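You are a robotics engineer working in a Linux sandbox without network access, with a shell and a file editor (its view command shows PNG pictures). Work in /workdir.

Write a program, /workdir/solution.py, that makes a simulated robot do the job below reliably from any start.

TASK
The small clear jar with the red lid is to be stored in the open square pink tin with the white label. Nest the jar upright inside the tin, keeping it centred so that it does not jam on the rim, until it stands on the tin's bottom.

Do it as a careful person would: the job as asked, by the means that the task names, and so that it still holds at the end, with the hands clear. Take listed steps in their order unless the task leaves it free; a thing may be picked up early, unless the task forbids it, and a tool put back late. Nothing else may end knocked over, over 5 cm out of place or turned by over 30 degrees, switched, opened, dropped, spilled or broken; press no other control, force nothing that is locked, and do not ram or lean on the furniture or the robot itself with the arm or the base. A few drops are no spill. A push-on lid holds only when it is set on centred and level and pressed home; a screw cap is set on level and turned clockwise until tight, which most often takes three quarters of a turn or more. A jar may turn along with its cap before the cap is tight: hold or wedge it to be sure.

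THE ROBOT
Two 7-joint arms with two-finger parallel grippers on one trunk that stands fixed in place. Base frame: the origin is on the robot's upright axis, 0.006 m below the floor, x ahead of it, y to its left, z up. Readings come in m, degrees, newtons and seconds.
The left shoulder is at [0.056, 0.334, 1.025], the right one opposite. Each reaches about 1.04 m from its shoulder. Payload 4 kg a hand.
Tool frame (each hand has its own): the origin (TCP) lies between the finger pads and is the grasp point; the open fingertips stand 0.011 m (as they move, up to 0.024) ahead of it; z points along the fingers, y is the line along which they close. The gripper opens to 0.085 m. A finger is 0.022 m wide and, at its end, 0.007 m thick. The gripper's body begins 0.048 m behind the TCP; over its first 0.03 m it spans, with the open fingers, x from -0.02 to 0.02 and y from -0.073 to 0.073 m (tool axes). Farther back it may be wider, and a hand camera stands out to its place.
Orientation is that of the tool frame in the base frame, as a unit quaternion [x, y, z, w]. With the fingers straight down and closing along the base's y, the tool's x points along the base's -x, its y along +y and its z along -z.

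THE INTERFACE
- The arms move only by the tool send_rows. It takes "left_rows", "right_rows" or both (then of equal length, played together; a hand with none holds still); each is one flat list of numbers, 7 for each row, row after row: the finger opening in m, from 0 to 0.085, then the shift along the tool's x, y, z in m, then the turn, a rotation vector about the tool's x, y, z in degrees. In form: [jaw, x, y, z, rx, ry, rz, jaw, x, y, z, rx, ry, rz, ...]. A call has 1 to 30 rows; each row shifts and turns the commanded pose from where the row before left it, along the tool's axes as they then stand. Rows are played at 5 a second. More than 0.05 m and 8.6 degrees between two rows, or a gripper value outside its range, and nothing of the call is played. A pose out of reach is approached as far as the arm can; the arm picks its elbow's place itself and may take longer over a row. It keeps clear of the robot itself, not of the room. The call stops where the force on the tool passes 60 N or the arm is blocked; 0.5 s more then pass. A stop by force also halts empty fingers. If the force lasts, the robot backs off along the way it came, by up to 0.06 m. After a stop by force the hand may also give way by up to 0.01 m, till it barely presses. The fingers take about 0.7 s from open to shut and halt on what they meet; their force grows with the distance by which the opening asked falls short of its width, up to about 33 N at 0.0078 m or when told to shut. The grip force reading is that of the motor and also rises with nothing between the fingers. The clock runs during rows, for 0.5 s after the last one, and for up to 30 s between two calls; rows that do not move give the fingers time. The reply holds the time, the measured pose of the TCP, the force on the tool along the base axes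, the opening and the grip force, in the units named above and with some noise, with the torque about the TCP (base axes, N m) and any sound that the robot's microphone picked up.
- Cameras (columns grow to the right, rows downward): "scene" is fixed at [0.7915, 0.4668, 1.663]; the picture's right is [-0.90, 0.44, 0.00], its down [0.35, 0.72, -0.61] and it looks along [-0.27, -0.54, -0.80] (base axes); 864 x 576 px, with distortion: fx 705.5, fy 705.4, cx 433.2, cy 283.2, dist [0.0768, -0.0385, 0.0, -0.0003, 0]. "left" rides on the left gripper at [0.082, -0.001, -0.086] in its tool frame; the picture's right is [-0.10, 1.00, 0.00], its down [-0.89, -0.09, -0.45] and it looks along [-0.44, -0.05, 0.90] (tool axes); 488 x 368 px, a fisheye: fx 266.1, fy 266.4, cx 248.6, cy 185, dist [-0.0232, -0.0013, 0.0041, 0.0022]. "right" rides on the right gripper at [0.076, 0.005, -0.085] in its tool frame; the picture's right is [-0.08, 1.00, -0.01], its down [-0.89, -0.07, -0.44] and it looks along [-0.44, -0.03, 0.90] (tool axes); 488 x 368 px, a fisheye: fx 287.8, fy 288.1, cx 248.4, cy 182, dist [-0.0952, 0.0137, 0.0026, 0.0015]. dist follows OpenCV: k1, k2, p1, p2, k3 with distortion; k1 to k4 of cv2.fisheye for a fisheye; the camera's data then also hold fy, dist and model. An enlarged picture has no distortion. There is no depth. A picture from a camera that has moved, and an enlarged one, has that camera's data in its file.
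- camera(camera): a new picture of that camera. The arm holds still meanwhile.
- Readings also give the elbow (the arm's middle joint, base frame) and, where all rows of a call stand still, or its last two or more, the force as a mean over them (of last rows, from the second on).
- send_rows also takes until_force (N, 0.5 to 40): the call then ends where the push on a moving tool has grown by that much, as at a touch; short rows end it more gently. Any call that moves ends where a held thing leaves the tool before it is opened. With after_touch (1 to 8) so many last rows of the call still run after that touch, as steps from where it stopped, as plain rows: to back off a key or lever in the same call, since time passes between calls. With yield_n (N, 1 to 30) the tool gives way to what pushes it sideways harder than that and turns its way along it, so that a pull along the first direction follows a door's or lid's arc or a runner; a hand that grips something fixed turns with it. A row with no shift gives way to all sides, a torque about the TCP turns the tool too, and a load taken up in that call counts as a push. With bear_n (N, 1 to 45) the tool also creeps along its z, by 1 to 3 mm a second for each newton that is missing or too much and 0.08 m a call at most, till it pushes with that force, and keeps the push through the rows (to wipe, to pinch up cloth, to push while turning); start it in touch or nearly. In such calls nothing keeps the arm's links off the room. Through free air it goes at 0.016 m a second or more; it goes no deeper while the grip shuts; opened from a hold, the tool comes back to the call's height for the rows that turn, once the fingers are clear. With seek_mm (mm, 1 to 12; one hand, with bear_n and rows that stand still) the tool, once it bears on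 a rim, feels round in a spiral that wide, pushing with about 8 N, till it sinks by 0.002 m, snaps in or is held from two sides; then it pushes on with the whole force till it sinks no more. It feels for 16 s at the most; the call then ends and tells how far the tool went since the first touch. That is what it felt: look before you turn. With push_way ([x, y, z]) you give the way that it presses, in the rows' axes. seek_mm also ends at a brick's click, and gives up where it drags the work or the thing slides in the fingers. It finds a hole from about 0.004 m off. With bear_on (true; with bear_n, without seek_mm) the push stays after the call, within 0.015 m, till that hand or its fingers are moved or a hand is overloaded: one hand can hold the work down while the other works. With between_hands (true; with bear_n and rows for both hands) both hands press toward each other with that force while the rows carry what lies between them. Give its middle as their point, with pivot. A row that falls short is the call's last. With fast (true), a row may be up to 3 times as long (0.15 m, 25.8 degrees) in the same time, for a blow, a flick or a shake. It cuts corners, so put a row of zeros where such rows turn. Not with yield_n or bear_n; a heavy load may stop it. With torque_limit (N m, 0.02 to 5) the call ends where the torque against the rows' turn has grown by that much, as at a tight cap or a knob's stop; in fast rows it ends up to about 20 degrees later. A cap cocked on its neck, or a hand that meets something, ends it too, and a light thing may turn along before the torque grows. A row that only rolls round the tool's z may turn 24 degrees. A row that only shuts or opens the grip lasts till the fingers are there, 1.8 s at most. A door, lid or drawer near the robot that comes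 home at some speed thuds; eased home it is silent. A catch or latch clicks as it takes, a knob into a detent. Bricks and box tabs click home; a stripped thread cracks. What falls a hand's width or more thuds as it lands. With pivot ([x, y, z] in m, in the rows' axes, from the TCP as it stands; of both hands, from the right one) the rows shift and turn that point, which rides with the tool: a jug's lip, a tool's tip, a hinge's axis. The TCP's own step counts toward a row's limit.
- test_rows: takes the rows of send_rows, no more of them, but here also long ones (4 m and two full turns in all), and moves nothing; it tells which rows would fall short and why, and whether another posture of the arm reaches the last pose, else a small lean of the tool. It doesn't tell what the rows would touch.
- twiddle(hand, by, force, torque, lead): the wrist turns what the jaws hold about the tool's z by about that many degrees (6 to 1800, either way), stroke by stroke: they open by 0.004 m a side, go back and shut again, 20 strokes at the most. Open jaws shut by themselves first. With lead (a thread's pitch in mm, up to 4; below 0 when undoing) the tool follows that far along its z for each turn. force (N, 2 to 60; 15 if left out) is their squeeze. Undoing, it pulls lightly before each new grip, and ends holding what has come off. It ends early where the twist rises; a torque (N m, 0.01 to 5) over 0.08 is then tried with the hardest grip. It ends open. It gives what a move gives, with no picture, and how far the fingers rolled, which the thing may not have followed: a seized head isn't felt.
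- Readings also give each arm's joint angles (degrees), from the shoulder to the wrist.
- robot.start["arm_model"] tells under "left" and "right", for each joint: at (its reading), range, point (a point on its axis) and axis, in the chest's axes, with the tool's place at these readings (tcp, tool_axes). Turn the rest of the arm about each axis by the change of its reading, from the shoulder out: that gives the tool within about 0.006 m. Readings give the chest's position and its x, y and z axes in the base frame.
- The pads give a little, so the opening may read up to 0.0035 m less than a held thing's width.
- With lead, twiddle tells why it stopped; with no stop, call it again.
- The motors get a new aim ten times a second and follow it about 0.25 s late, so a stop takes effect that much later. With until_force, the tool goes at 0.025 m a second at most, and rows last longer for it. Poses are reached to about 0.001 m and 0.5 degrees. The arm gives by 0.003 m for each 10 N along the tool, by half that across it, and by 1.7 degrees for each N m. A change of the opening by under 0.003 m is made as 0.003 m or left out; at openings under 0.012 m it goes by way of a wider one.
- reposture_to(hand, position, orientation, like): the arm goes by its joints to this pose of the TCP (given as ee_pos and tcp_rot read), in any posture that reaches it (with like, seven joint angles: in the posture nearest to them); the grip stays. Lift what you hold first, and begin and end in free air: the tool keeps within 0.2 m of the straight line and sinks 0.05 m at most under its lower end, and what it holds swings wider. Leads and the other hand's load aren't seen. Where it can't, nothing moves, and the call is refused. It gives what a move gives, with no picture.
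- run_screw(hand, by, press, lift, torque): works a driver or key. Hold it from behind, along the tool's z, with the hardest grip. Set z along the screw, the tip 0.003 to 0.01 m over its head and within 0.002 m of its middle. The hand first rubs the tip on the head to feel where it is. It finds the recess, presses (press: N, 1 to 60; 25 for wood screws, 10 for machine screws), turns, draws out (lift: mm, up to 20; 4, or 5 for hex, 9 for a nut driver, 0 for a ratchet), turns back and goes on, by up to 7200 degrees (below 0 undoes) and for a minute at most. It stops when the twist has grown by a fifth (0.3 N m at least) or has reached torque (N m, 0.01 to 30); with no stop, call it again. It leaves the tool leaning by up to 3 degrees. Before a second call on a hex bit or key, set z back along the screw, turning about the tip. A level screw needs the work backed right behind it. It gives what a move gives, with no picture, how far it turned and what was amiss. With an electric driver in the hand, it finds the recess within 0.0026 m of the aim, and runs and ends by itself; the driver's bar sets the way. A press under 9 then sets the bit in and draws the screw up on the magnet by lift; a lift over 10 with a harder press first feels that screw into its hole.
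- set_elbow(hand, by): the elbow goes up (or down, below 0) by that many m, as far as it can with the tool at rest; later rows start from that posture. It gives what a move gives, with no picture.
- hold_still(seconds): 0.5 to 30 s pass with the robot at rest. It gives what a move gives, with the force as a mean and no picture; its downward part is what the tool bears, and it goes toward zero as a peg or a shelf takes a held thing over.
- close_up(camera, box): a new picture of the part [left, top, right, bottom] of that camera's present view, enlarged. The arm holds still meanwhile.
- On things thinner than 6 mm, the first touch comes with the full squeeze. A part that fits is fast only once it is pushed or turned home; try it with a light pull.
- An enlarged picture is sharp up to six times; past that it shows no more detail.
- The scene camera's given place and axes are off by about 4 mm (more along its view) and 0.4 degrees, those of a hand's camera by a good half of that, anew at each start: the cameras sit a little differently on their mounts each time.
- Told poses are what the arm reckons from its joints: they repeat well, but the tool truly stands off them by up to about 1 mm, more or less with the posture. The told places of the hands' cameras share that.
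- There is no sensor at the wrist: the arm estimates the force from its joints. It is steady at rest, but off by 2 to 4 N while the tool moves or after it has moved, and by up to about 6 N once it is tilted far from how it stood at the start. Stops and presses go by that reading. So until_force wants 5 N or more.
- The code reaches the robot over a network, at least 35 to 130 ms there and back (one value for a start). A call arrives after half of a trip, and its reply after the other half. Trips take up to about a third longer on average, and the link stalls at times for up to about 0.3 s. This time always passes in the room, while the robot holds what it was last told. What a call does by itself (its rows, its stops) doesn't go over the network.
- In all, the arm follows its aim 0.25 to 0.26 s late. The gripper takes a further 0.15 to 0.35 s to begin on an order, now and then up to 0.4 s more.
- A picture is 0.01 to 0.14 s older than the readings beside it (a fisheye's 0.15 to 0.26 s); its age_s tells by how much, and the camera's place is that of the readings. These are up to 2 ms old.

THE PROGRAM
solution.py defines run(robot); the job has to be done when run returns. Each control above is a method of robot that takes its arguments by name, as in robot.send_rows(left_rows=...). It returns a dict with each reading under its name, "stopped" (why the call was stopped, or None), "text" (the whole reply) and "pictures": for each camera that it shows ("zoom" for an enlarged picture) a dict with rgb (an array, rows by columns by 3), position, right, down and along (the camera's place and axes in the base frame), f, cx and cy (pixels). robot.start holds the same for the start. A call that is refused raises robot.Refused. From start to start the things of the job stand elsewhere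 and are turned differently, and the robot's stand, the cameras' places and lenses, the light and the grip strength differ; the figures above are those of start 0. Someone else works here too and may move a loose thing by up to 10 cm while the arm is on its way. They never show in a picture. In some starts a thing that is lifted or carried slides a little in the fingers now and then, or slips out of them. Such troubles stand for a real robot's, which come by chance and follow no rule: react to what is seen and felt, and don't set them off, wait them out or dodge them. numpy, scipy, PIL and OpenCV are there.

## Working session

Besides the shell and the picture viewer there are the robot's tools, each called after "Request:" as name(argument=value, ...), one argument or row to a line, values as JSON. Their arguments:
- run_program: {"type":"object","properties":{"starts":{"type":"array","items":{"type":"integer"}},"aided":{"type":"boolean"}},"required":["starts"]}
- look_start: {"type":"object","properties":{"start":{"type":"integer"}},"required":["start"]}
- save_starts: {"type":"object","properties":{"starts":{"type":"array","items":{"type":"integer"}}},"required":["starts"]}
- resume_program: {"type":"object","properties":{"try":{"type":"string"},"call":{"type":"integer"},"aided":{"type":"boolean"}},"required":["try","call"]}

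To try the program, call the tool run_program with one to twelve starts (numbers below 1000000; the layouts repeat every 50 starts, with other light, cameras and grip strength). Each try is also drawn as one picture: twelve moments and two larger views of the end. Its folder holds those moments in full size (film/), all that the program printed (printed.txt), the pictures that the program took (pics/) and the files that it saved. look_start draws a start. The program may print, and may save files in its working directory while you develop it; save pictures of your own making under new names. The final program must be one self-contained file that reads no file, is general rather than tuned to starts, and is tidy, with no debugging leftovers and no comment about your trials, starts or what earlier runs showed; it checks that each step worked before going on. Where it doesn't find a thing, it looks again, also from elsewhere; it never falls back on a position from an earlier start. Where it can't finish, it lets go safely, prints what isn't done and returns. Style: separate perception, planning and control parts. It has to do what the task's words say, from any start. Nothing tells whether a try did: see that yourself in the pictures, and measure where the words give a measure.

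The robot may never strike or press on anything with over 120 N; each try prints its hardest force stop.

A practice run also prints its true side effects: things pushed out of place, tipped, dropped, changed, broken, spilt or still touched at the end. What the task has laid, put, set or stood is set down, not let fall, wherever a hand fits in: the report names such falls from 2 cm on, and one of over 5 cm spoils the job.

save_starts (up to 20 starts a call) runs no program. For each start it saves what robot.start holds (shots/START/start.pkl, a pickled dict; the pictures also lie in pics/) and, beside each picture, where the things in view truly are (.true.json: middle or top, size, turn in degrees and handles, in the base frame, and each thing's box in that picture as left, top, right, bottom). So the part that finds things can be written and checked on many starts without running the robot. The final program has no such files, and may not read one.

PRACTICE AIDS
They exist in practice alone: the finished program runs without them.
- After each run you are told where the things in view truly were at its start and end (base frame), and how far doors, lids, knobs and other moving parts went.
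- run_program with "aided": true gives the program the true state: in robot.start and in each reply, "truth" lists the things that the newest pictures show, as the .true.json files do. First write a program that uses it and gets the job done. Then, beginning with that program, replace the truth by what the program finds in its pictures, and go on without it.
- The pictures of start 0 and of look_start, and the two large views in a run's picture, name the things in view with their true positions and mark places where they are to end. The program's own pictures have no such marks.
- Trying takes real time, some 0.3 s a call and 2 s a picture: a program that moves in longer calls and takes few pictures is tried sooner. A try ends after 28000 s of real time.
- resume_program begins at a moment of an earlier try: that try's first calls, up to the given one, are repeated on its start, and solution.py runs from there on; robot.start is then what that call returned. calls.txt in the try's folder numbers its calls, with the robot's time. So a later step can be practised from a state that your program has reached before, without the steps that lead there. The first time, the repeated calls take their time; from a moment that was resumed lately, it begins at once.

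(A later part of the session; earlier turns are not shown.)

```bash
cd /workdir && ls && ls runs | tail -20 && wc -l src/*.py && cat dev/build.sh && cat src/a_head.py src/b_perception.py
```

```text
dev
pics
runs
shots
solution.py
src
start0
013_start6
013_start8
014_start18
014_start24
014_start25
014_start29
014_start4
014_start5
014_start55
014_start6
015_start25
015_start3
016_start13
016_start14
016_start18
016_start29
016_start3
016_start4
016_start5
016_start6
   90 src/a_head.py
  411 src/b_perception.py
  180 src/c_planning.py
   91 src/d_control.py
  315 src/e_job.py
 1087 total
#!/bin/sh
cd /workdir
cat src/a_head.py src/b_perception.py src/c_planning.py src/d_control.py src/e_job.py "$@" > solution.py
python3 -c "import ast;ast.parse(open('solution.py').read())" && wc -l solution.py
"""Nest the red-lidded jar upright in the open pink tin.

One hand measures the tin and the jar with its camera, pinches the jar by the
lid and lowers it into the tin with the fingers over two opposite corners. The
hand leans as far as its reach demands while the jar stays upright.

Parts: perception, planning, control, and the job that ties them together.
Lengths are in metres and angles in radians, in the base frame unless noted.
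"""
from dataclasses import dataclass, replace

import cv2
import numpy as np
from scipy.optimize import least_squares
from scipy.spatial.transform import Rotation

DEG = np.pi / 180
UP = np.array([0.0, 0.0, 1.0])

# Nominal sizes. They seed the search; heights and scales are then measured.
COUNTER_HEIGHT = 0.80
WORK_CENTRE, WORK_SPAN = (0.65, 0.0), 0.52
JAR_HEIGHT, JAR_RADIUS = 0.095, 0.034
LID_RADIUS, LID_DEPTH = 0.0288, 0.019
TIN_HEIGHT, TIN_HALF_WIDTH, TIN_FLOOR = 0.113, 0.0358, 0.004
TIN_RADIUS, TIN_NECK = 0.047, 0.011
FLASK_HEIGHT, FLASK_RADIUS = 0.26, 0.039

# The gripper, in tool axes.
JAW_OPEN = 0.085
FINGER_HALF_WIDTH = 0.011
TIP_ON_LID, TIP_WHEN_SHUT = 0.0195, 0.024
PAD_EDGES = 0.001 * np.array([  # the edges of one open pad that its hand's camera sees
    (-9.7, 42.5, -25.9), (-9.7, 42.5, 9.8), (9.7, 42.5, 9.8), (9.7, 50.4, 9.8),
    (9.7, 50.4, -25.9), (9.7, 45.2, -25.9), (9.7, 45.2, 9.8)])
HAND_BALLS = 0.001 * np.array([  # x, y, z and radius of balls that fill out the open hand
    (0, 48, 0, 14), (0, -48, 0, 14), (0, 52, -30, 20), (0, -52, -30, 20), (0, 50, -65, 26), (0, -50, -65, 26),
    (0, 0, -90, 40), (-38, 0, -105, 26), (80, 0, -103, 32), (60, 25, -155, 30), (60, -25, -155, 30),
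    (0, 0, -135, 45), (0, 0, -190, 50), (0, 0, -250, 55), (0, 0, -310, 60)])
HAND_CAMERA, HAND_SIGHT = np.array([0.08, 0.0, -0.085]), np.array([-0.35, 0.0, 0.94])

# Moves.
ROW_TIME, ROW_TURN, ROWS_PER_CALL = 0.2, 7 * DEG, 30
TRAVEL_SPEED, CARRY_SPEED, LIFT_SPEED, FEEL_SPEED, CREEP_SPEED = 0.18, 0.15, 0.06, 0.02, 0.01
TOUCH_FORCE, PUSH_FORCE = 8, 18

# Choices.
LEANS, EASY_LEAN = np.arange(15, 61, 3) * DEG, 24 * DEG
PINCH_DEPTH = 0.02      # the pads take the lid's whole height, so a small slide does not lose it
RELEASE_GAP = 0.0065
CARRY_HEIGHT = 0.045    # of the jar's base: clear of flat things, low enough to land upright
BESIDE_TIN = 0.105      # from the tin's middle to where the jar is raised
RIM_GAP = 0.018         # between the raised jar and the tin's rim
FAR, NEAR = 0.32, 0.19  # from the hand's camera to what it measures
TWISTS = np.array([0, 3.6, -3.6, -7.2, 7.2, 9, 5.4, 1.8, -1.8, -5.4]) * DEG
LOOKOUTS = [(0.55, 0.2), (0.8, 0.2), (0.75, -0.15), (0.55, -0.15)]
IMPOSSIBLE = 100        # the cost of a pose that is out of reach or hits something
LEAST_SCORE = {"jar": 0.72, "tin": 0.55}
PATIENCE = 20           # a setback with the jar in hand uses up 1 of this, any other 3


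def level(angle):
    """Level unit vector(s) at this angle from the base's x."""
    return np.stack([np.cos(angle), np.sin(angle), np.zeros_like(angle)], axis=-1)


def unit(vectors):
    return vectors / np.linalg.norm(vectors, axis=-1, keepdims=True)


def bearing(vector):
    return np.arctan2(vector[1], vector[0])


def level_distance(a, b):
    return float(np.hypot(a[0] - b[0], a[1] - b[1]))


def wrap(angle, period):
    return (angle + period / 2) % period - period / 2


@dataclass
class Thing:
    """The lid or the tin: middle of its top, its turn, its size against the nominal one."""
    top: np.ndarray
    yaw: float = 0.0
    scale: float = 1.0


# ---------------------------------------------------------------------------
# Perception
# ---------------------------------------------------------------------------

class View:
    """A picture with its camera model."""

    def __init__(self, picture, shift=0.0):
        self.position = np.asarray(picture["position"], float) + shift
        self.axes = np.array([picture["right"], picture["down"], picture["along"]], float)
        self.focal = np.array([picture["f"], picture.get("fy", picture["f"])], float)
        self.centre = np.array([picture["cx"], picture["cy"]], float)
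        self.fisheye = picture.get("model") == "fisheye"
        self.dist = np.asarray(picture.get("dist", np.zeros(5)), float)
        self.rgb = self._balanced(np.asarray(picture["rgb"], np.float32))
        self.grey = self.rgb.mean(axis=2)
        self.size = np.array(self.grey.shape[::-1])

    @staticmethod
    def _balanced(rgb):
        """Takes the colour cast out, judged by the brighter pixels with little colour."""
        pixels = rgb[::4, ::4].reshape(-1, 3) + 1.0
        pale = pixels[pixels.min(axis=1) > 0.6 * pixels.max(axis=1)]
        if len(pale) < 50:
            return rgb
        light = pale.mean(axis=1, keepdims=True)
        cast = np.median((pale / light)[light[:, 0] >= np.median(light)], axis=0)
        return rgb / cast.astype(np.float32)

    def project(self, points):
        x, y, z = np.moveaxis((points - self.position) @ self.axes.T, -1, 0)
        k = self.dist
        if self.fisheye:
            r = np.maximum(np.hypot(x, y), 1e-9)
            angle = np.arctan2(r, z)
            a2 = np.minimum(angle, 1.3) ** 2
            gain = angle * (1 + a2 * (k[0] + a2 * (k[1] + a2 * (k[2] + a2 * k[3])))) / r
            u, v = x * gain, y * gain
        else:
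            x, y = x / np.maximum(z, 1e-3), y / np.maximum(z, 1e-3)
            r2 = np.minimum(x * x + y * y, 1.2)
            gain = 1 + r2 * (k[0] + r2 * (k[1] + r2 * k[4]))
            u = x * gain + 2 * k[2] * x * y + k[3] * (r2 + 2 * x * x)
            v = y * gain + 2 * k[3] * x * y + k[2] * (r2 + 2 * y * y)
        return np.stack([u, v], axis=-1) * self.focal + self.centre

    def ray(self, pixel):
        bent = ((np.asarray(pixel, float) - self.centre) / self.focal).reshape(1, 1, 2)
        undistort = cv2.fisheye.undistortPoints if self.fisheye else cv2.undistortPoints
        x, y = undistort(bent, np.eye(3), self.dist).ravel()
        return unit(np.array([x, y, 1.0]) @ self.axes)

    def at_height(self, direction, height):
        """Where the line of sight in this direction is at that height."""
        return self.position + direction * (height - self.position[2]) / direction[2]

    def sample(self, image, points):
        """The image's values at a 2-d array of points in space; zero outside the picture."""
        pixels = np.clip(self.project(points), -10, self.size + 10).astype(np.float32)
        return cv2.remap(np.asarray(image, np.float32), pixels, None, cv2.INTER_LINEAR)

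    def box_around(self, point, radius):
        """The part of the picture that holds a ball, or None if its middle is out of view."""
        middle = self.project(point)
        if np.any(middle < 8) or np.any(middle > self.size - 8):
            return None
        along = unit(point - self.position)
        across = unit(np.cross(along, self.axes[:2]))
        pixels = self.project(point + radius * np.vstack([across, -across]))
        low, high = np.maximum(pixels.min(axis=0), 0), np.minimum(pixels.max(axis=0), self.size)
        return [int(value) for value in (*low, *high)]

    def colour_mask(self, hue, spread, saturation):
        """Pixels within spread degrees of a hue, and at least this saturated."""
        h, s, v = cv2.split(cv2.cvtColor(cv2.GaussianBlur(self.rgb, (0, 0), 0.8), cv2.COLOR_RGB2HSV))
        return ((np.abs(wrap(h - hue, 360)) < spread) & (s > saturation) & (s * v > 14)).astype(np.uint8)

    def red(self):
        return self.colour_mask(6, 18, 0.3)

    def pink(self):
        return self.colour_mask(342, 28, 0.17)

    def blue(self):
        return self.colour_mask(220, 25, 0.5)


def in_work_area(point):
    return np.abs(point[:2] - WORK_CENTRE).max() < WORK_SPAN


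def level_grid(middle, span, cell):
    """Points of a level square, with x along the columns and y along the rows."""
    steps = np.arange(-span, span, cell)
    return middle + np.stack(np.broadcast_arrays(steps, steps[:, None], 0.0), axis=-1)


def lid_outline(top, camera, scale=1.0):
    """The upright lid's silhouette as offsets from its top, and their outward directions."""
    outward = level(np.linspace(0, 2 * np.pi, 120, endpoint=False))
    side_shows = outward @ (camera - top) > scale * LID_RADIUS
    depth = np.where(side_shows, LID_DEPTH, 0.001)
    return scale * (LID_RADIUS * outward - depth[:, None] * UP), outward


def rim_outline(yaw, scale=1.0):
    """The tin's rounded square mouth as offsets from its middle, and their outward directions."""
    spokes = level(np.linspace(0, 2 * np.pi, 120, endpoint=False))
    points = spokes / (spokes ** 6).sum(axis=1, keepdims=True) ** (1 / 6)
    turn = Rotation.from_rotvec(yaw * UP)
    return turn.apply(scale * TIN_HALF_WIDTH * points), turn.apply(unit(points ** 5))


def edge_field(image):
    """Each pixel's edge as a vector at twice its angle, so that either side may be the lighter."""
    gy, gx = np.gradient(cv2.GaussianBlur(image, (0, 0), 0.7))
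    power = gx * gx + gy * gy + 0.04 ** 2
    return cv2.GaussianBlur(np.dstack([gx * gx - gy * gy, 2 * gx * gy]) / power[..., None], (0, 0), 0.8)


def find_lids(view, heights):
    """Red patches shaped like the upright lid at one of these heights: (score, Thing), best first."""
    mask = cv2.morphologyEx(view.red(), cv2.MORPH_OPEN, np.ones((3, 3), np.uint8))
    count, labels, stats, middles = cv2.connectedComponentsWithStats(mask)
    found = []
    for label in range(1, count):
        direction = view.ray(middles[label])
        if stats[label, cv2.CC_STAT_AREA] < 80 or direction[2] > -0.2:
            continue
        patch, fits = labels == label, []
        for height in heights:
            top = view.at_height(direction, height - LID_DEPTH / 2) + LID_DEPTH / 2 * UP
            if not in_work_area(top) or height > view.position[2] - 0.05:
                continue
            outline = view.project(top + lid_outline(top, view.position)[0])
            shape = cv2.fillPoly(np.zeros_like(mask), [np.round(outline).astype(np.int32)], 1) > 0
            fits.append(((shape & patch).sum() / (shape | patch).sum(), Thing(top)))
        found += best_first(fits)[:1]
    return best_first([fit for fit in found if fit[0] > 0.55])


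def find_tins(view, around, span):
    """Bare metal, rounded square mouths over a pink body: (score, Thing), best first."""
    cell, half = 0.0015, 36
    plane = level_grid(around, span, cell)
    edges = cv2.split(edge_field(view.sample(np.log(view.grey + 20), plane)))
    yaws = np.arange(0, 90, 6) * DEG
    scores = []
    for yaw in yaws:
        points, outward = rim_outline(yaw)
        columns, rows = np.round(points[:, :2] / cell + half).astype(int).T
        doubled = 2 * bearing(outward.T)
        score = 0
        for edge, weights in zip(edges, (np.cos(doubled), np.sin(doubled))):
            kernel = np.zeros((2 * half + 1, 2 * half + 1), np.float32)
            np.add.at(kernel, (rows, columns), weights / len(weights))
            score = score + cv2.filter2D(edge, -1, kernel, borderType=cv2.BORDER_CONSTANT)
        scores.append(score)
    best, turn = np.max(scores, axis=0), np.argmax(scores, axis=0)
    peaks = (best == cv2.dilate(best, np.ones((25, 25), np.uint8))) & (best > 0.3)
    pink, coloured = view.pink(), view.colour_mask(0, 181, 0.35)
    found = []
    for row, column in zip(*np.nonzero(peaks)):
        tin = Thing(plane[row, column], yaws[turn[row, column]])
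        if has_tin_colours(view, tin, pink, coloured):
            found.append((float(best[row, column]), tin))
    return best_first(found)


def has_tin_colours(view, tin, pink, coloured):
    """A mouth without much colour, and pink on the walls as far as they face the camera."""
    points, outward = rim_outline(tin.yaw)
    mouth = tin.top + np.linspace(0.2, 0.85, 6)[:, None, None] * points
    if view.sample(coloured | pink, mouth).mean() > 0.6:
        return False
    facing = outward @ unit(view.position - tin.top) > 0.4
    if facing.sum() < 20:
        return True
    walls = tin.top + points[facing] - np.linspace(0.022, 0.105, 16)[:, None, None] * UP
    return view.sample(pink, walls).mean() > 0.04


def find_flask(views, counter):
    """Foot of the tall blue flask, voted for by all the views; None if there is none."""
    feet = level_grid((*WORK_CENTRE, counter), WORK_SPAN, 0.008)
    heights = np.linspace(0.03, 0.17, 6)
    votes = 0
    for view in views:
        blue = view.blue()
        away = unit((feet - view.position) * [1, 1, 0] + 1e-9)
        side = np.cross(away, UP)
        inside = [feet + h * UP + s * FLASK_RADIUS * side for h in heights for s in (-0.7, 0, 0.7)]
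        beside = [feet + h * UP + s * FLASK_RADIUS * side for h in heights for s in (-1.4, 1.4)]
        beyond = [feet - 1.3 * FLASK_RADIUS * away, feet + FLASK_HEIGHT * UP]
        shares = [np.mean([view.sample(blue, p) for p in group], axis=0) for group in (inside, beside, beyond)]
        votes = votes + np.maximum(shares[0] - shares[1] - shares[2], 0)
    best = np.unravel_index(cv2.GaussianBlur(votes, (0, 0), 1.2).argmax(), votes.shape)
    return feet[best] if votes[best] > 0.6 else None


def map_hazards(views, middle):
    """A function of points: 0 over open, bare counter, more toward its edges and the things on it."""
    span, cell = 0.45, 0.005
    plane = level_grid(middle, span, cell)
    central = np.linalg.norm(plane - middle, axis=-1) < 0.2
    bare, seen = np.zeros((2, *central.shape))
    for view in views:
        rgb = view.sample(view.rgb, plane)
        light = rgb.mean(axis=2)
        shown = light > 1
        if shown[central].mean() > 0.3:
            relative = light / np.percentile(light[shown & central], 70)
            bare += np.interp(relative, (0.42, 0.6), (0, 1)) * (np.ptp(rgb, axis=2) < 0.25 * light)
            seen += shown
    cluttered = np.interp(bare / np.maximum(seen, 1), (0.35, 0.7), (1, 0))
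    # What is too wide to be a thing on the counter lies beyond its edge.
    beyond = cv2.morphologyEx(cv2.GaussianBlur(cluttered, (0, 0), 3), cv2.MORPH_OPEN,
                              cv2.getStructuringElement(cv2.MORPH_ELLIPSE, (27, 27)))
    hazard = cv2.GaussianBlur(cluttered, (0, 0), 0.028 / cell) + 5 * cv2.GaussianBlur(beyond, (0, 0), 0.07 / cell)

    def hazard_at(points):
        cells = np.clip(np.round((points - plane[0, 0]) / cell).astype(int), 0, len(plane) - 1)
        return hazard[cells[..., 1], cells[..., 0]]

    return hazard_at


def best_first(scored):
    return sorted(scored, key=lambda entry: -entry[0])


def fit_outline(view, signal, outline, guess, reaches):
    """Moves a model outline onto the edges where the signal falls going outward.

    outline(parameters) gives points in space and their outward directions. Returns
    the parameters and the share of the outline that lies on a clear edge.
    """
    signal = cv2.GaussianBlur(signal, (0, 0), 1.0)
    parameters, support = np.array(guess, float), 0.0
    for reach in reaches:
        points, outward = outline(parameters)
        steps = np.arange(-reach, reach, 0.0001)
        profiles = view.sample(signal, points[:, None] + steps[:, None] * outward[:, None])
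        fall = profiles[:, :-8] - profiles[:, 8:]
        clear = fall.max(axis=1) > max(4.0, 0.2 * np.median(fall.max(axis=1)))
        if clear.mean() < 0.25:
            return parameters, 0.0
        edges = view.project(points + steps[fall.argmax(axis=1) + 4, None] * outward)
        per_mm = view.project(points + 0.001 * outward) - view.project(points)
        gauge = per_mm / (per_mm ** 2).sum(axis=1, keepdims=True)

        def misfit_mm(trial):
            return ((view.project(outline(trial)[0]) - edges) * gauge).sum(axis=1)[clear]

        fit = least_squares(misfit_mm, parameters, loss="cauchy", f_scale=150 * reach, x_scale="jac")
        parameters, support = fit.x, np.sum(np.abs(fit.fun) < 0.6) / len(points)
    return parameters, support


def fit_lid(view, lid):
    """The lid placed exactly in a close view, its distance judged by its size; or None."""
    redness = view.rgb[..., 0] - view.rgb[..., 1]
    top, support = lid.top, 0.0
    for reach in (0.008, 0.004, 0.002, 0.0015):
        points, outward = lid_outline(top, view.position, lid.scale)
        top, support = fit_outline(view, redness, lambda p: (p + points, outward), top, [reach])
    return replace(lid, top=top) if support > 0.6 else None


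def fit_rim(view, tin, least_support=0.6):
    """The tin's mouth placed exactly in a close view, its distance judged by its size; or None."""
    def outline(parameters):
        points, outward = rim_outline(parameters[3], tin.scale)
        return parameters[:3] + points, outward

    darkness = -60 * np.log(view.grey + 20)
    fit, support = fit_outline(view, darkness, outline, [*tin.top, tin.yaw], (0.005, 0.003, 0.002, 0.0015))
    return replace(tin, top=fit[:3], yaw=fit[3]) if support > least_support else None


def fit_camera_shift(view, tcp, rotation):
    """How far the hand's camera sits from its told place (tool axes), judged by the open pads."""
    corners = tcp + np.stack([PAD_EDGES, PAD_EDGES * (1, -1, 1)]) @ rotation.T
    lines = np.diff(corners, axis=1)
    shares = np.linspace(0.15, 0.85, 8)[:, None, None, None]
    points, further = ((corners[:, :-1] + (shares + more) * lines).reshape(-1, 3) for more in (0, 0.01))
    doubled = 2 * bearing((view.project(further) - view.project(points)).T) + np.pi
    edges = edge_field(np.log(view.grey + 20))
    grid = np.stack(np.meshgrid(*[np.linspace(-1, 1, 25)] * 3), axis=-1).reshape(-1, 3)
    shift, score = np.zeros(3), 0.0
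    for reach in (0.012, 0.0015):
        shifts = shift + reach * grid
        seen_at = points - (shifts @ rotation.T)[:, None]
        scores = (view.sample(edges, seen_at) * level(doubled)[:, :2]).sum(axis=2).mean(axis=1)
        shift, score = shifts[scores.argmax()], scores.max()
    return score, shift


def triangulate(sightings):
    """Joins (camera place, Thing) sightings into one Thing of true size; None if they disagree."""
    def misfit(parameters):
        top, growth = parameters[:3], parameters[3]
        terms = [[(growth - 1) / 0.03]]
        for camera, thing in sightings:
            sight = thing.top - camera
            error = camera + growth * sight - top
            terms += [np.cross(error, unit(sight)) / 0.0005, [error @ sight / (sight @ sight) / 0.007]]
        return np.concatenate(terms)

    last = sightings[-1][1]
    fit = least_squares(misfit, [*last.top, 1.0])
    if np.abs(fit.fun).max() > 4:
        return None
    return replace(last, top=fit.x[:3], scale=last.scale * fit.x[3])



FITS = {"jar": fit_lid, "tin": fit_rim}


class World:
    """What is known of the things on the counter."""

    def __init__(self):
        self.things = {"tin": None, "jar": None}
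        self.doubted = {"tin": [], "jar": []}
        self.counter = COUNTER_HEIGHT
        self.flask = None
        self.views = []

    @property
    def jar(self):
        return self.things["jar"]

    @property
    def tin(self):
        return self.things["tin"]

    def survey(self, views):
        """Takes the things' rough places from these views, and names those still unknown."""
        self.views = []
        self.add_views(views)
        return [name for name in self.things if not (any(self.spot(name, view) for view in views) or self.things[name])]

    def add_views(self, views):
        self.views += views
        flask = find_flask(self.views, self.counter)
        if flask is not None:
            self.flask = flask

    def spot(self, name, view):
        """Notes and returns where the view roughly shows a thing; None if it does not show it."""
        thing = self.seen(name, view)
        if thing:
            self.things[name] = thing
        return thing

    def seen(self, name, view):
        """The likeliest such thing in the view: near its last place if it has one."""
        last = self.things[name]
        found = self._tins(view) if name == "tin" else self._lids(view)
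        if last:
            found = [(score, replace(thing, scale=last.scale)) for score, thing in found
                     if level_distance(thing.top, last.top) < 0.15]
        else:
            found = [(score - 0.1 * sum(level_distance(thing.top, place) < 0.04 for place in self.doubted[name]), thing)
                     for score, thing in found]
        return next((thing for score, thing in best_first(found) if score > LEAST_SCORE[name]), None)

    def _tins(self, view):
        if self.tin:
            return find_tins(view, self.tin.top, 0.2)
        return find_tins(view, (*WORK_CENTRE, self.counter + TIN_HEIGHT), WORK_SPAN)

    def _lids(self, view):
        standing = self.counter + JAR_HEIGHT
        found = find_lids(view, standing + np.array([0, 0.03]))
        if self.tin:
            found += [(score, lid) for score, lid in find_lids(view, standing + np.arange(0, TIN_HEIGHT, 0.01))
                      if level_distance(lid.top, self.tin.top) < 0.03]
        return found

    def forget(self, name):
        self.doubted[name].append(self.things[name].top)
        self.things[name] = None

    def jar_left_at(self, place):
        """Expects the jar to stand below the place where it leaves the hand."""
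        top = np.array([*place[:2], self.counter + self.jar.scale * JAR_HEIGHT])
        self.things["jar"] = replace(self.jar, top=top)

    def jar_is_over_tin(self):
        return level_distance(self.jar.top, self.tin.top) < 0.03

    def jar_is_sunk(self):
        """Inside the tin, too deep to be taken by the lid."""
        return self.jar_is_over_tin() and self.jar.top[2] < self.tin.top[2] + PINCH_DEPTH + 0.02

    def nested_height(self):
        return self.counter + TIN_FLOOR + self.jar.scale * JAR_HEIGHT

    def clutter_height(self):
        """A height that only the flask rises above."""
        return max([self.counter + TIN_HEIGHT, *(thing.top[2] for thing in self.things.values() if thing)])

    def posts(self):
        return [] if self.flask is None else [Post(self.flask + FLASK_HEIGHT * UP, FLASK_RADIUS, 0.05)]

    def hazards(self):
        return map_hazards(self.views, np.array([*(self.jar.top + self.tin.top)[:2] / 2, self.counter]))
```

```bash
cd /workdir && cat src/c_planning.py src/d_control.py
```

```text
# ---------------------------------------------------------------------------
# Planning
#
# A pose is [x, y, z, heading, lean]: the TCP's place, the way that the fingers
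# lean toward, and how far they lean from straight down. They always close along
# a level line, with the camera on the upper side. Poses may come in arrays.
# ---------------------------------------------------------------------------

def tool_axes(poses):
    """The tool's x, y and z as columns."""
    ahead, lean = level(poses[..., 3]), poses[..., 4:]
    x = ahead * np.cos(lean) + UP * np.sin(lean)
    z = ahead * np.sin(lean) - UP * np.cos(lean)
    return np.stack([x, np.cross(z, x), z], axis=-1)


def pose_at(point, target, heading, lean):
    """The pose that brings a point of the tool to the target."""
    poses = np.stack(np.broadcast_arrays(*target, heading, lean), axis=-1).astype(float)
    poses[..., :3] -= tool_axes(poses) @ point
    return poses


def raised(poses, rise):
    return poses + [0, 0, rise, 0, 0]


def fingertip(ahead):
    """The lowest edge of the leaning fingers, in tool axes."""
    return np.array([-FINGER_HALF_WIDTH, 0, ahead])


def pinch_point(lean):
    """Where the lid's top belongs in tool axes, so that the pads' lowest part takes its edge."""
    down = np.array([-np.sin(lean), 0, np.cos(lean)])
    inset = 0.004
    patch = np.array([(inset - FINGER_HALF_WIDTH) * min(1, lean / (30 * DEG)), 0, TIP_ON_LID - inset])
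    return patch + (inset - PINCH_DEPTH) * down


def grasp_poses(lid, heading, lean):
    """Over the lid and round the lid."""
    grasp = pose_at(pinch_point(lean), lid.top, heading, lean)
    return np.stack([raised(grasp, PINCH_DEPTH + 0.04), grasp])


def nesting_poses(lid, tin, heading, lean):
    """With the jar held: over the tin and down in it."""
    down = pose_at(pinch_point(lean), tin.top, heading, lean)
    return np.stack([raised(down, RIM_GAP + lid.scale * JAR_HEIGHT), down])


@dataclass
class Post:
    """An obstacle as an upright cylinder, with the room to leave round it."""
    top: np.ndarray
    radius: float
    room: float


class Planner:
    """Picks poses and ways for one arm: within its reach and clear of the obstacles."""

    def __init__(self, start, hand):
        model = start["arm_model"][hand]
        joints = np.array([*model["point"][1::2], model["tcp"]])
        self.shoulder = start["chest position"] + joints[0] @ np.array(start["chest axes"])
        self.upper_arm, self.forearm, self.hand = np.linalg.norm(np.diff(joints, axis=0), axis=1)
        self.reach = self.upper_arm + self.forearm - 0.022

    def headings(self, target):
        """Headings that keep the last joint well inside its range, and the cost of each."""
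        offsets = np.arange(-110, 111, 1.0) * DEG
        return bearing(target - self.shoulder) + offsets, 0.4 * offsets ** 2

    def strain(self, poses, posts, loaded=False):
        """0 for an easy pose, about 1 at the edge of reach or room, over IMPOSSIBLE beyond."""
        axes, tcp = tool_axes(poses), poses[..., :3]
        wrist = tcp - self.hand * axes[..., 2]
        span = np.linalg.norm(wrist - self.shoulder, axis=-1, keepdims=True)
        line = (wrist - self.shoulder) / span
        along = (span ** 2 + self.upper_arm ** 2 - self.forearm ** 2) / (2 * span)
        rise = np.sqrt(np.maximum(self.upper_arm ** 2 - along ** 2, 0))
        elbow = self.shoulder + along * line + rise * unit(UP - line * line[..., 2:])
        bend = np.arccos(np.clip((unit(wrist - elbow) * axes[..., 2]).sum(axis=-1), -1, 1))
        margins = [(self.reach - span[..., 0]) / 0.035, (span[..., 0] - 0.28) / 0.05,
                   (np.linalg.norm((wrist - self.shoulder)[..., :2], axis=-1) - 0.12) / 0.05,
                   (117 * DEG - bend) / (6 * DEG)]

        balls = [(tcp + axes @ ball[:3], ball[3]) for ball in HAND_BALLS]
        balls += [(wrist + share * (elbow - wrist), 0.055) for share in (0.25, 0.5, 0.75)]
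        if loaded:
            balls += [(tcp - depth * UP, JAR_RADIUS + 0.004) for depth in (0.025, 0.056)]
        centres = np.stack([centre for centre, _ in balls], axis=-2)
        radii = np.array([radius for _, radius in balls])
        for post in posts:
            beside = np.linalg.norm((centres - post.top)[..., :2], axis=-1) - post.radius
            above = centres[..., 2] - post.top[2]
            gaps = np.where((beside > 0) & (above > 0), np.hypot(beside, above), np.maximum(beside, above))
            margins.append((gaps - radii).min(axis=-1) / post.room)
        margins = np.array(margins)
        return (np.maximum(1 - margins, 0) ** 2 + IMPOSSIBLE * (margins < 0)).sum(axis=0)

    def grasp(self, lid, tin, lean, posts):
        """Cost and poses of the best way to take the jar with this lean."""
        headings, costs = self.headings(lid.top)
        poses = grasp_poses(lid, headings, lean)
        costs = costs + self.strain(poses, [*posts, Post(tin.top, TIN_RADIUS, 0.01)]).max(axis=0)
        return costs.min(), poses[:, costs.argmin()]

    def nesting(self, lid, tin, lean, posts):
        """Cost and poses of the best way into the tin; the fingers get deepest in its corners."""
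        headings, costs = self.headings(tin.top)
        poses = nesting_poses(lid, tin, headings, lean)
        off_corners = np.abs(wrap(headings - tin.yaw - 45 * DEG, 90 * DEG))
        costs = costs + 3 * np.minimum(off_corners / (15 * DEG), 1) ** 2 + self.strain(poses, posts, True).max(axis=0)
        return costs.min(), poses[:, costs.argmin()]

    def lean(self, lid, tin, posts):
        """Cost and angle of the lean that best serves both the grasp and the nesting."""
        return min((self.grasp(lid, tin, lean, posts)[0] + self.nesting(lid, tin, lean, posts)[0]
                    + 4 * (lean - EASY_LEAN) ** 2, lean) for lean in LEANS)

    def vantage(self, target, distance, heading, lean, posts):
        """A pose, turned about like this, that has the target in view at that distance."""
        headings, costs = self.headings(target)
        poses = pose_at(HAND_CAMERA + distance * HAND_SIGHT, target, headings[::5], LEANS[:, None])
        costs = 0.1 * costs[::5] + ((poses[..., 3:] - [heading, lean]) ** 2).sum(axis=-1) + self.strain(poses, posts)
        return poses.reshape(-1, 5)[costs.argmin()]

    def parking(self, camera, targets):
        """A pose beside the shoulder, away from the targets and from the fixed camera's view of them."""
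        headings = np.sign(self.shoulder[1]) * np.arange(55, 111, 5) * DEG
        places = self.shoulder + 0.29 * level(headings) + 0.17 * UP
        hands = places[:, None] + np.linspace(0, self.hand, 4)[:, None] * UP
        sight_lines = np.linspace(camera, targets, 30).reshape(-1, 1, 1, 3)
        gaps = np.linalg.norm(hands - sight_lines, axis=-1).min(axis=(0, 2))
        best = np.minimum(gaps, 0.3).argmax()
        return np.array([*places[best], headings[best], 0.0])

    def carry(self, start, over, tin, posts, hazard_at):
        """Poses on a level way from start to a spot beside the tin, where the jar is to be raised.

        The way keeps over bare counter where it can, so that a jar that slips is not lost.
        None if there is no clear way.
        """
        spots = np.tile(over, (24, 1, 1))
        spots[:, 0, :3] += BESIDE_TIN * level(np.arange(24) * 15 * DEG)
        ends = spots.copy()
        ends[..., 2] = start[2]
        bends = (start + ends) / 2 + np.pad(level_grid(0.0, 0.175, 0.035).reshape(-1, 3), ((0, 0), (0, 2)))
        ways = np.stack(np.broadcast_arrays(start, bends, ends, spots, over)).reshape(5, -1, 5)
        legs = np.diff(ways, axis=0)
        poses = ways[:-1] + np.linspace(0, 1, 8)[1:, None, None, None] * legs
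        strains = self.strain(poses, [*posts, Post(tin.top, TIN_RADIUS, 0.012)], True).max(axis=(0, 1))
        lengths = np.linalg.norm(legs[..., :3], axis=-1)
        costs = (lengths * (1 + 6 * hazard_at(poses[..., :3]).mean(axis=0))).sum(axis=0)
        best = np.argmin(costs + 0.5 * strains ** 2)
        return ways[1:3, best] if strains[best] < IMPOSSIBLE else None

    def route(self, start, goal, posts):
        """Poses on a short, clear way to the goal; None if there is no such way."""
        shares = np.linspace(0, 1, 10)[1:, None, None, None]
        scatter = np.random.default_rng(0)
        way = np.linspace(start, goal, 4)
        allowed = max(IMPOSSIBLE, self.strain(start, posts) + 0.5)
        for spread in (0, 0.15, 0.1, 0.06, 0.04, 0.025, 0.015):
            ways = np.repeat(way[:, None], 80 if spread else 1, axis=1)
            ways[1:3, 1:] += spread * scatter.normal(size=ways[1:3, 1:].shape) * [1, 1, 1, 4, 0]
            legs = np.diff(ways, axis=0)
            strains = self.strain(ways[:-1] + shares * legs, posts)
            worst = strains.max(axis=(0, 1))
            lengths = np.linalg.norm(legs * [1, 1, 1, 0.1, 0.1], axis=-1).sum(axis=0)
            best = np.argmin(lengths + strains.mean(axis=(0, 1)) + 2 * worst)
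            way = ways[:, best]
            if not spread and worst[best] <= self.strain(way[[0, -1]], posts).max() + 0.01:
                break
        return way[1:] if worst[best] < allowed else None


# ---------------------------------------------------------------------------
# Control
# ---------------------------------------------------------------------------

class Arm:
    """One arm: its readings, its moves, its fingers and its camera."""

    def __init__(self, robot, hand):
        self.robot, self.hand = robot, hand
        self.planner = Planner(robot.start, hand)
        self.reading = robot.start
        self.jaw = JAW_OPEN
        self.camera_score, self.camera_shift = 0.0, np.zeros(3)
        # Headings are counted on through whole turns, as the last joint is.
        model = robot.start["arm_model"][hand]
        wound = model["at"][6] * DEG * np.sign(model["axis"][6][2])
        self._aim_at_reading(bearing(self.tcp - self.planner.shoulder) + wound)

    @property
    def tcp(self):
        return np.array(self.reading[f"{self.hand}_ee_pos"])

    @property
    def axes(self):
        return Rotation.from_quat(self.reading[f"{self.hand}_tcp_rot"]).as_matrix()

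    @property
    def opening(self):
        return self.reading[f"{self.hand}_opening"]

    def to_base(self, point):
        return self.tcp + self.axes @ point

    def to_tool(self, point):
        return (point - self.tcp) @ self.axes

    def _aim_at_reading(self, near_heading):
        axes = self.axes
        heading = near_heading + wrap(bearing(axes[:, 0]) - near_heading, 2 * np.pi)
        self.pose = np.array([*self.tcp, heading, np.arcsin(axes[2, 0])])
        self.aimed_axes = axes

    def _send(self, rows, **options):
        rows = {f"{self.hand}_rows": [float(value) for row in rows for value in row]}
        self.reading = self.robot.send_rows(**rows, **options)

    def follow(self, poses, speed, **options):
        """Goes through these poses; False if it was stopped or fell short."""
        steps = []
        for origin, goal in zip([self.pose, *poses], poses):
            shift, turn = np.linalg.norm((goal - origin)[:3]), np.linalg.norm((goal - origin)[3:])
            count = int(max(shift / (speed * ROW_TIME), turn / ROW_TURN)) + 1
            steps.extend(np.linspace(origin, goal, count + 1)[1:])
        for first in range(0, len(steps), ROWS_PER_CALL):
            rows = []
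            for pose in steps[first:first + ROWS_PER_CALL]:
                turn = Rotation.from_matrix(self.aimed_axes.T @ tool_axes(pose)).as_rotvec()
                rows.append([self.jaw, *(pose - self.pose)[:3] @ self.aimed_axes, *turn / DEG])
                self.pose, self.aimed_axes = pose, tool_axes(pose)
            self._send(rows, **options)
            if self.reading["stopped"] or np.linalg.norm(self.tcp - self.pose[:3]) > 0.004:
                self._aim_at_reading(self.pose[3])
                return False
        return True

    def move(self, pose, speed):
        return self.follow([pose], speed)

    def feel(self, pose, speed, force=TOUCH_FORCE):
        """Goes toward the pose; True if it got there without touching anything."""
        return self.follow([pose], speed, until_force=force)

    def set_jaw(self, opening):
        self.jaw = opening
        self._send([[opening, 0, 0, 0, 0, 0, 0]] * 3)

    def look(self):
        """A view from the hand at rest; the open pads in it show where the camera really sits."""
        self.reading = self.robot.hold_still(seconds=0.5)
        picture = self.robot.camera(camera=self.hand)["pictures"][self.hand]
        if self.camera_score < 0.7 and self.opening > JAW_OPEN - 0.001:
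            score, shift = fit_camera_shift(View(picture), self.tcp, self.axes)
            if score > max(self.camera_score, 0.5):
                self.camera_score, self.camera_shift = score, shift
        return View(picture, self.axes @ self.camera_shift)

    def look_closely(self, box):
        picture = self.robot.close_up(camera=self.hand, box=box)["pictures"]["zoom"]
        return View(picture, self.axes @ self.camera_shift)
```

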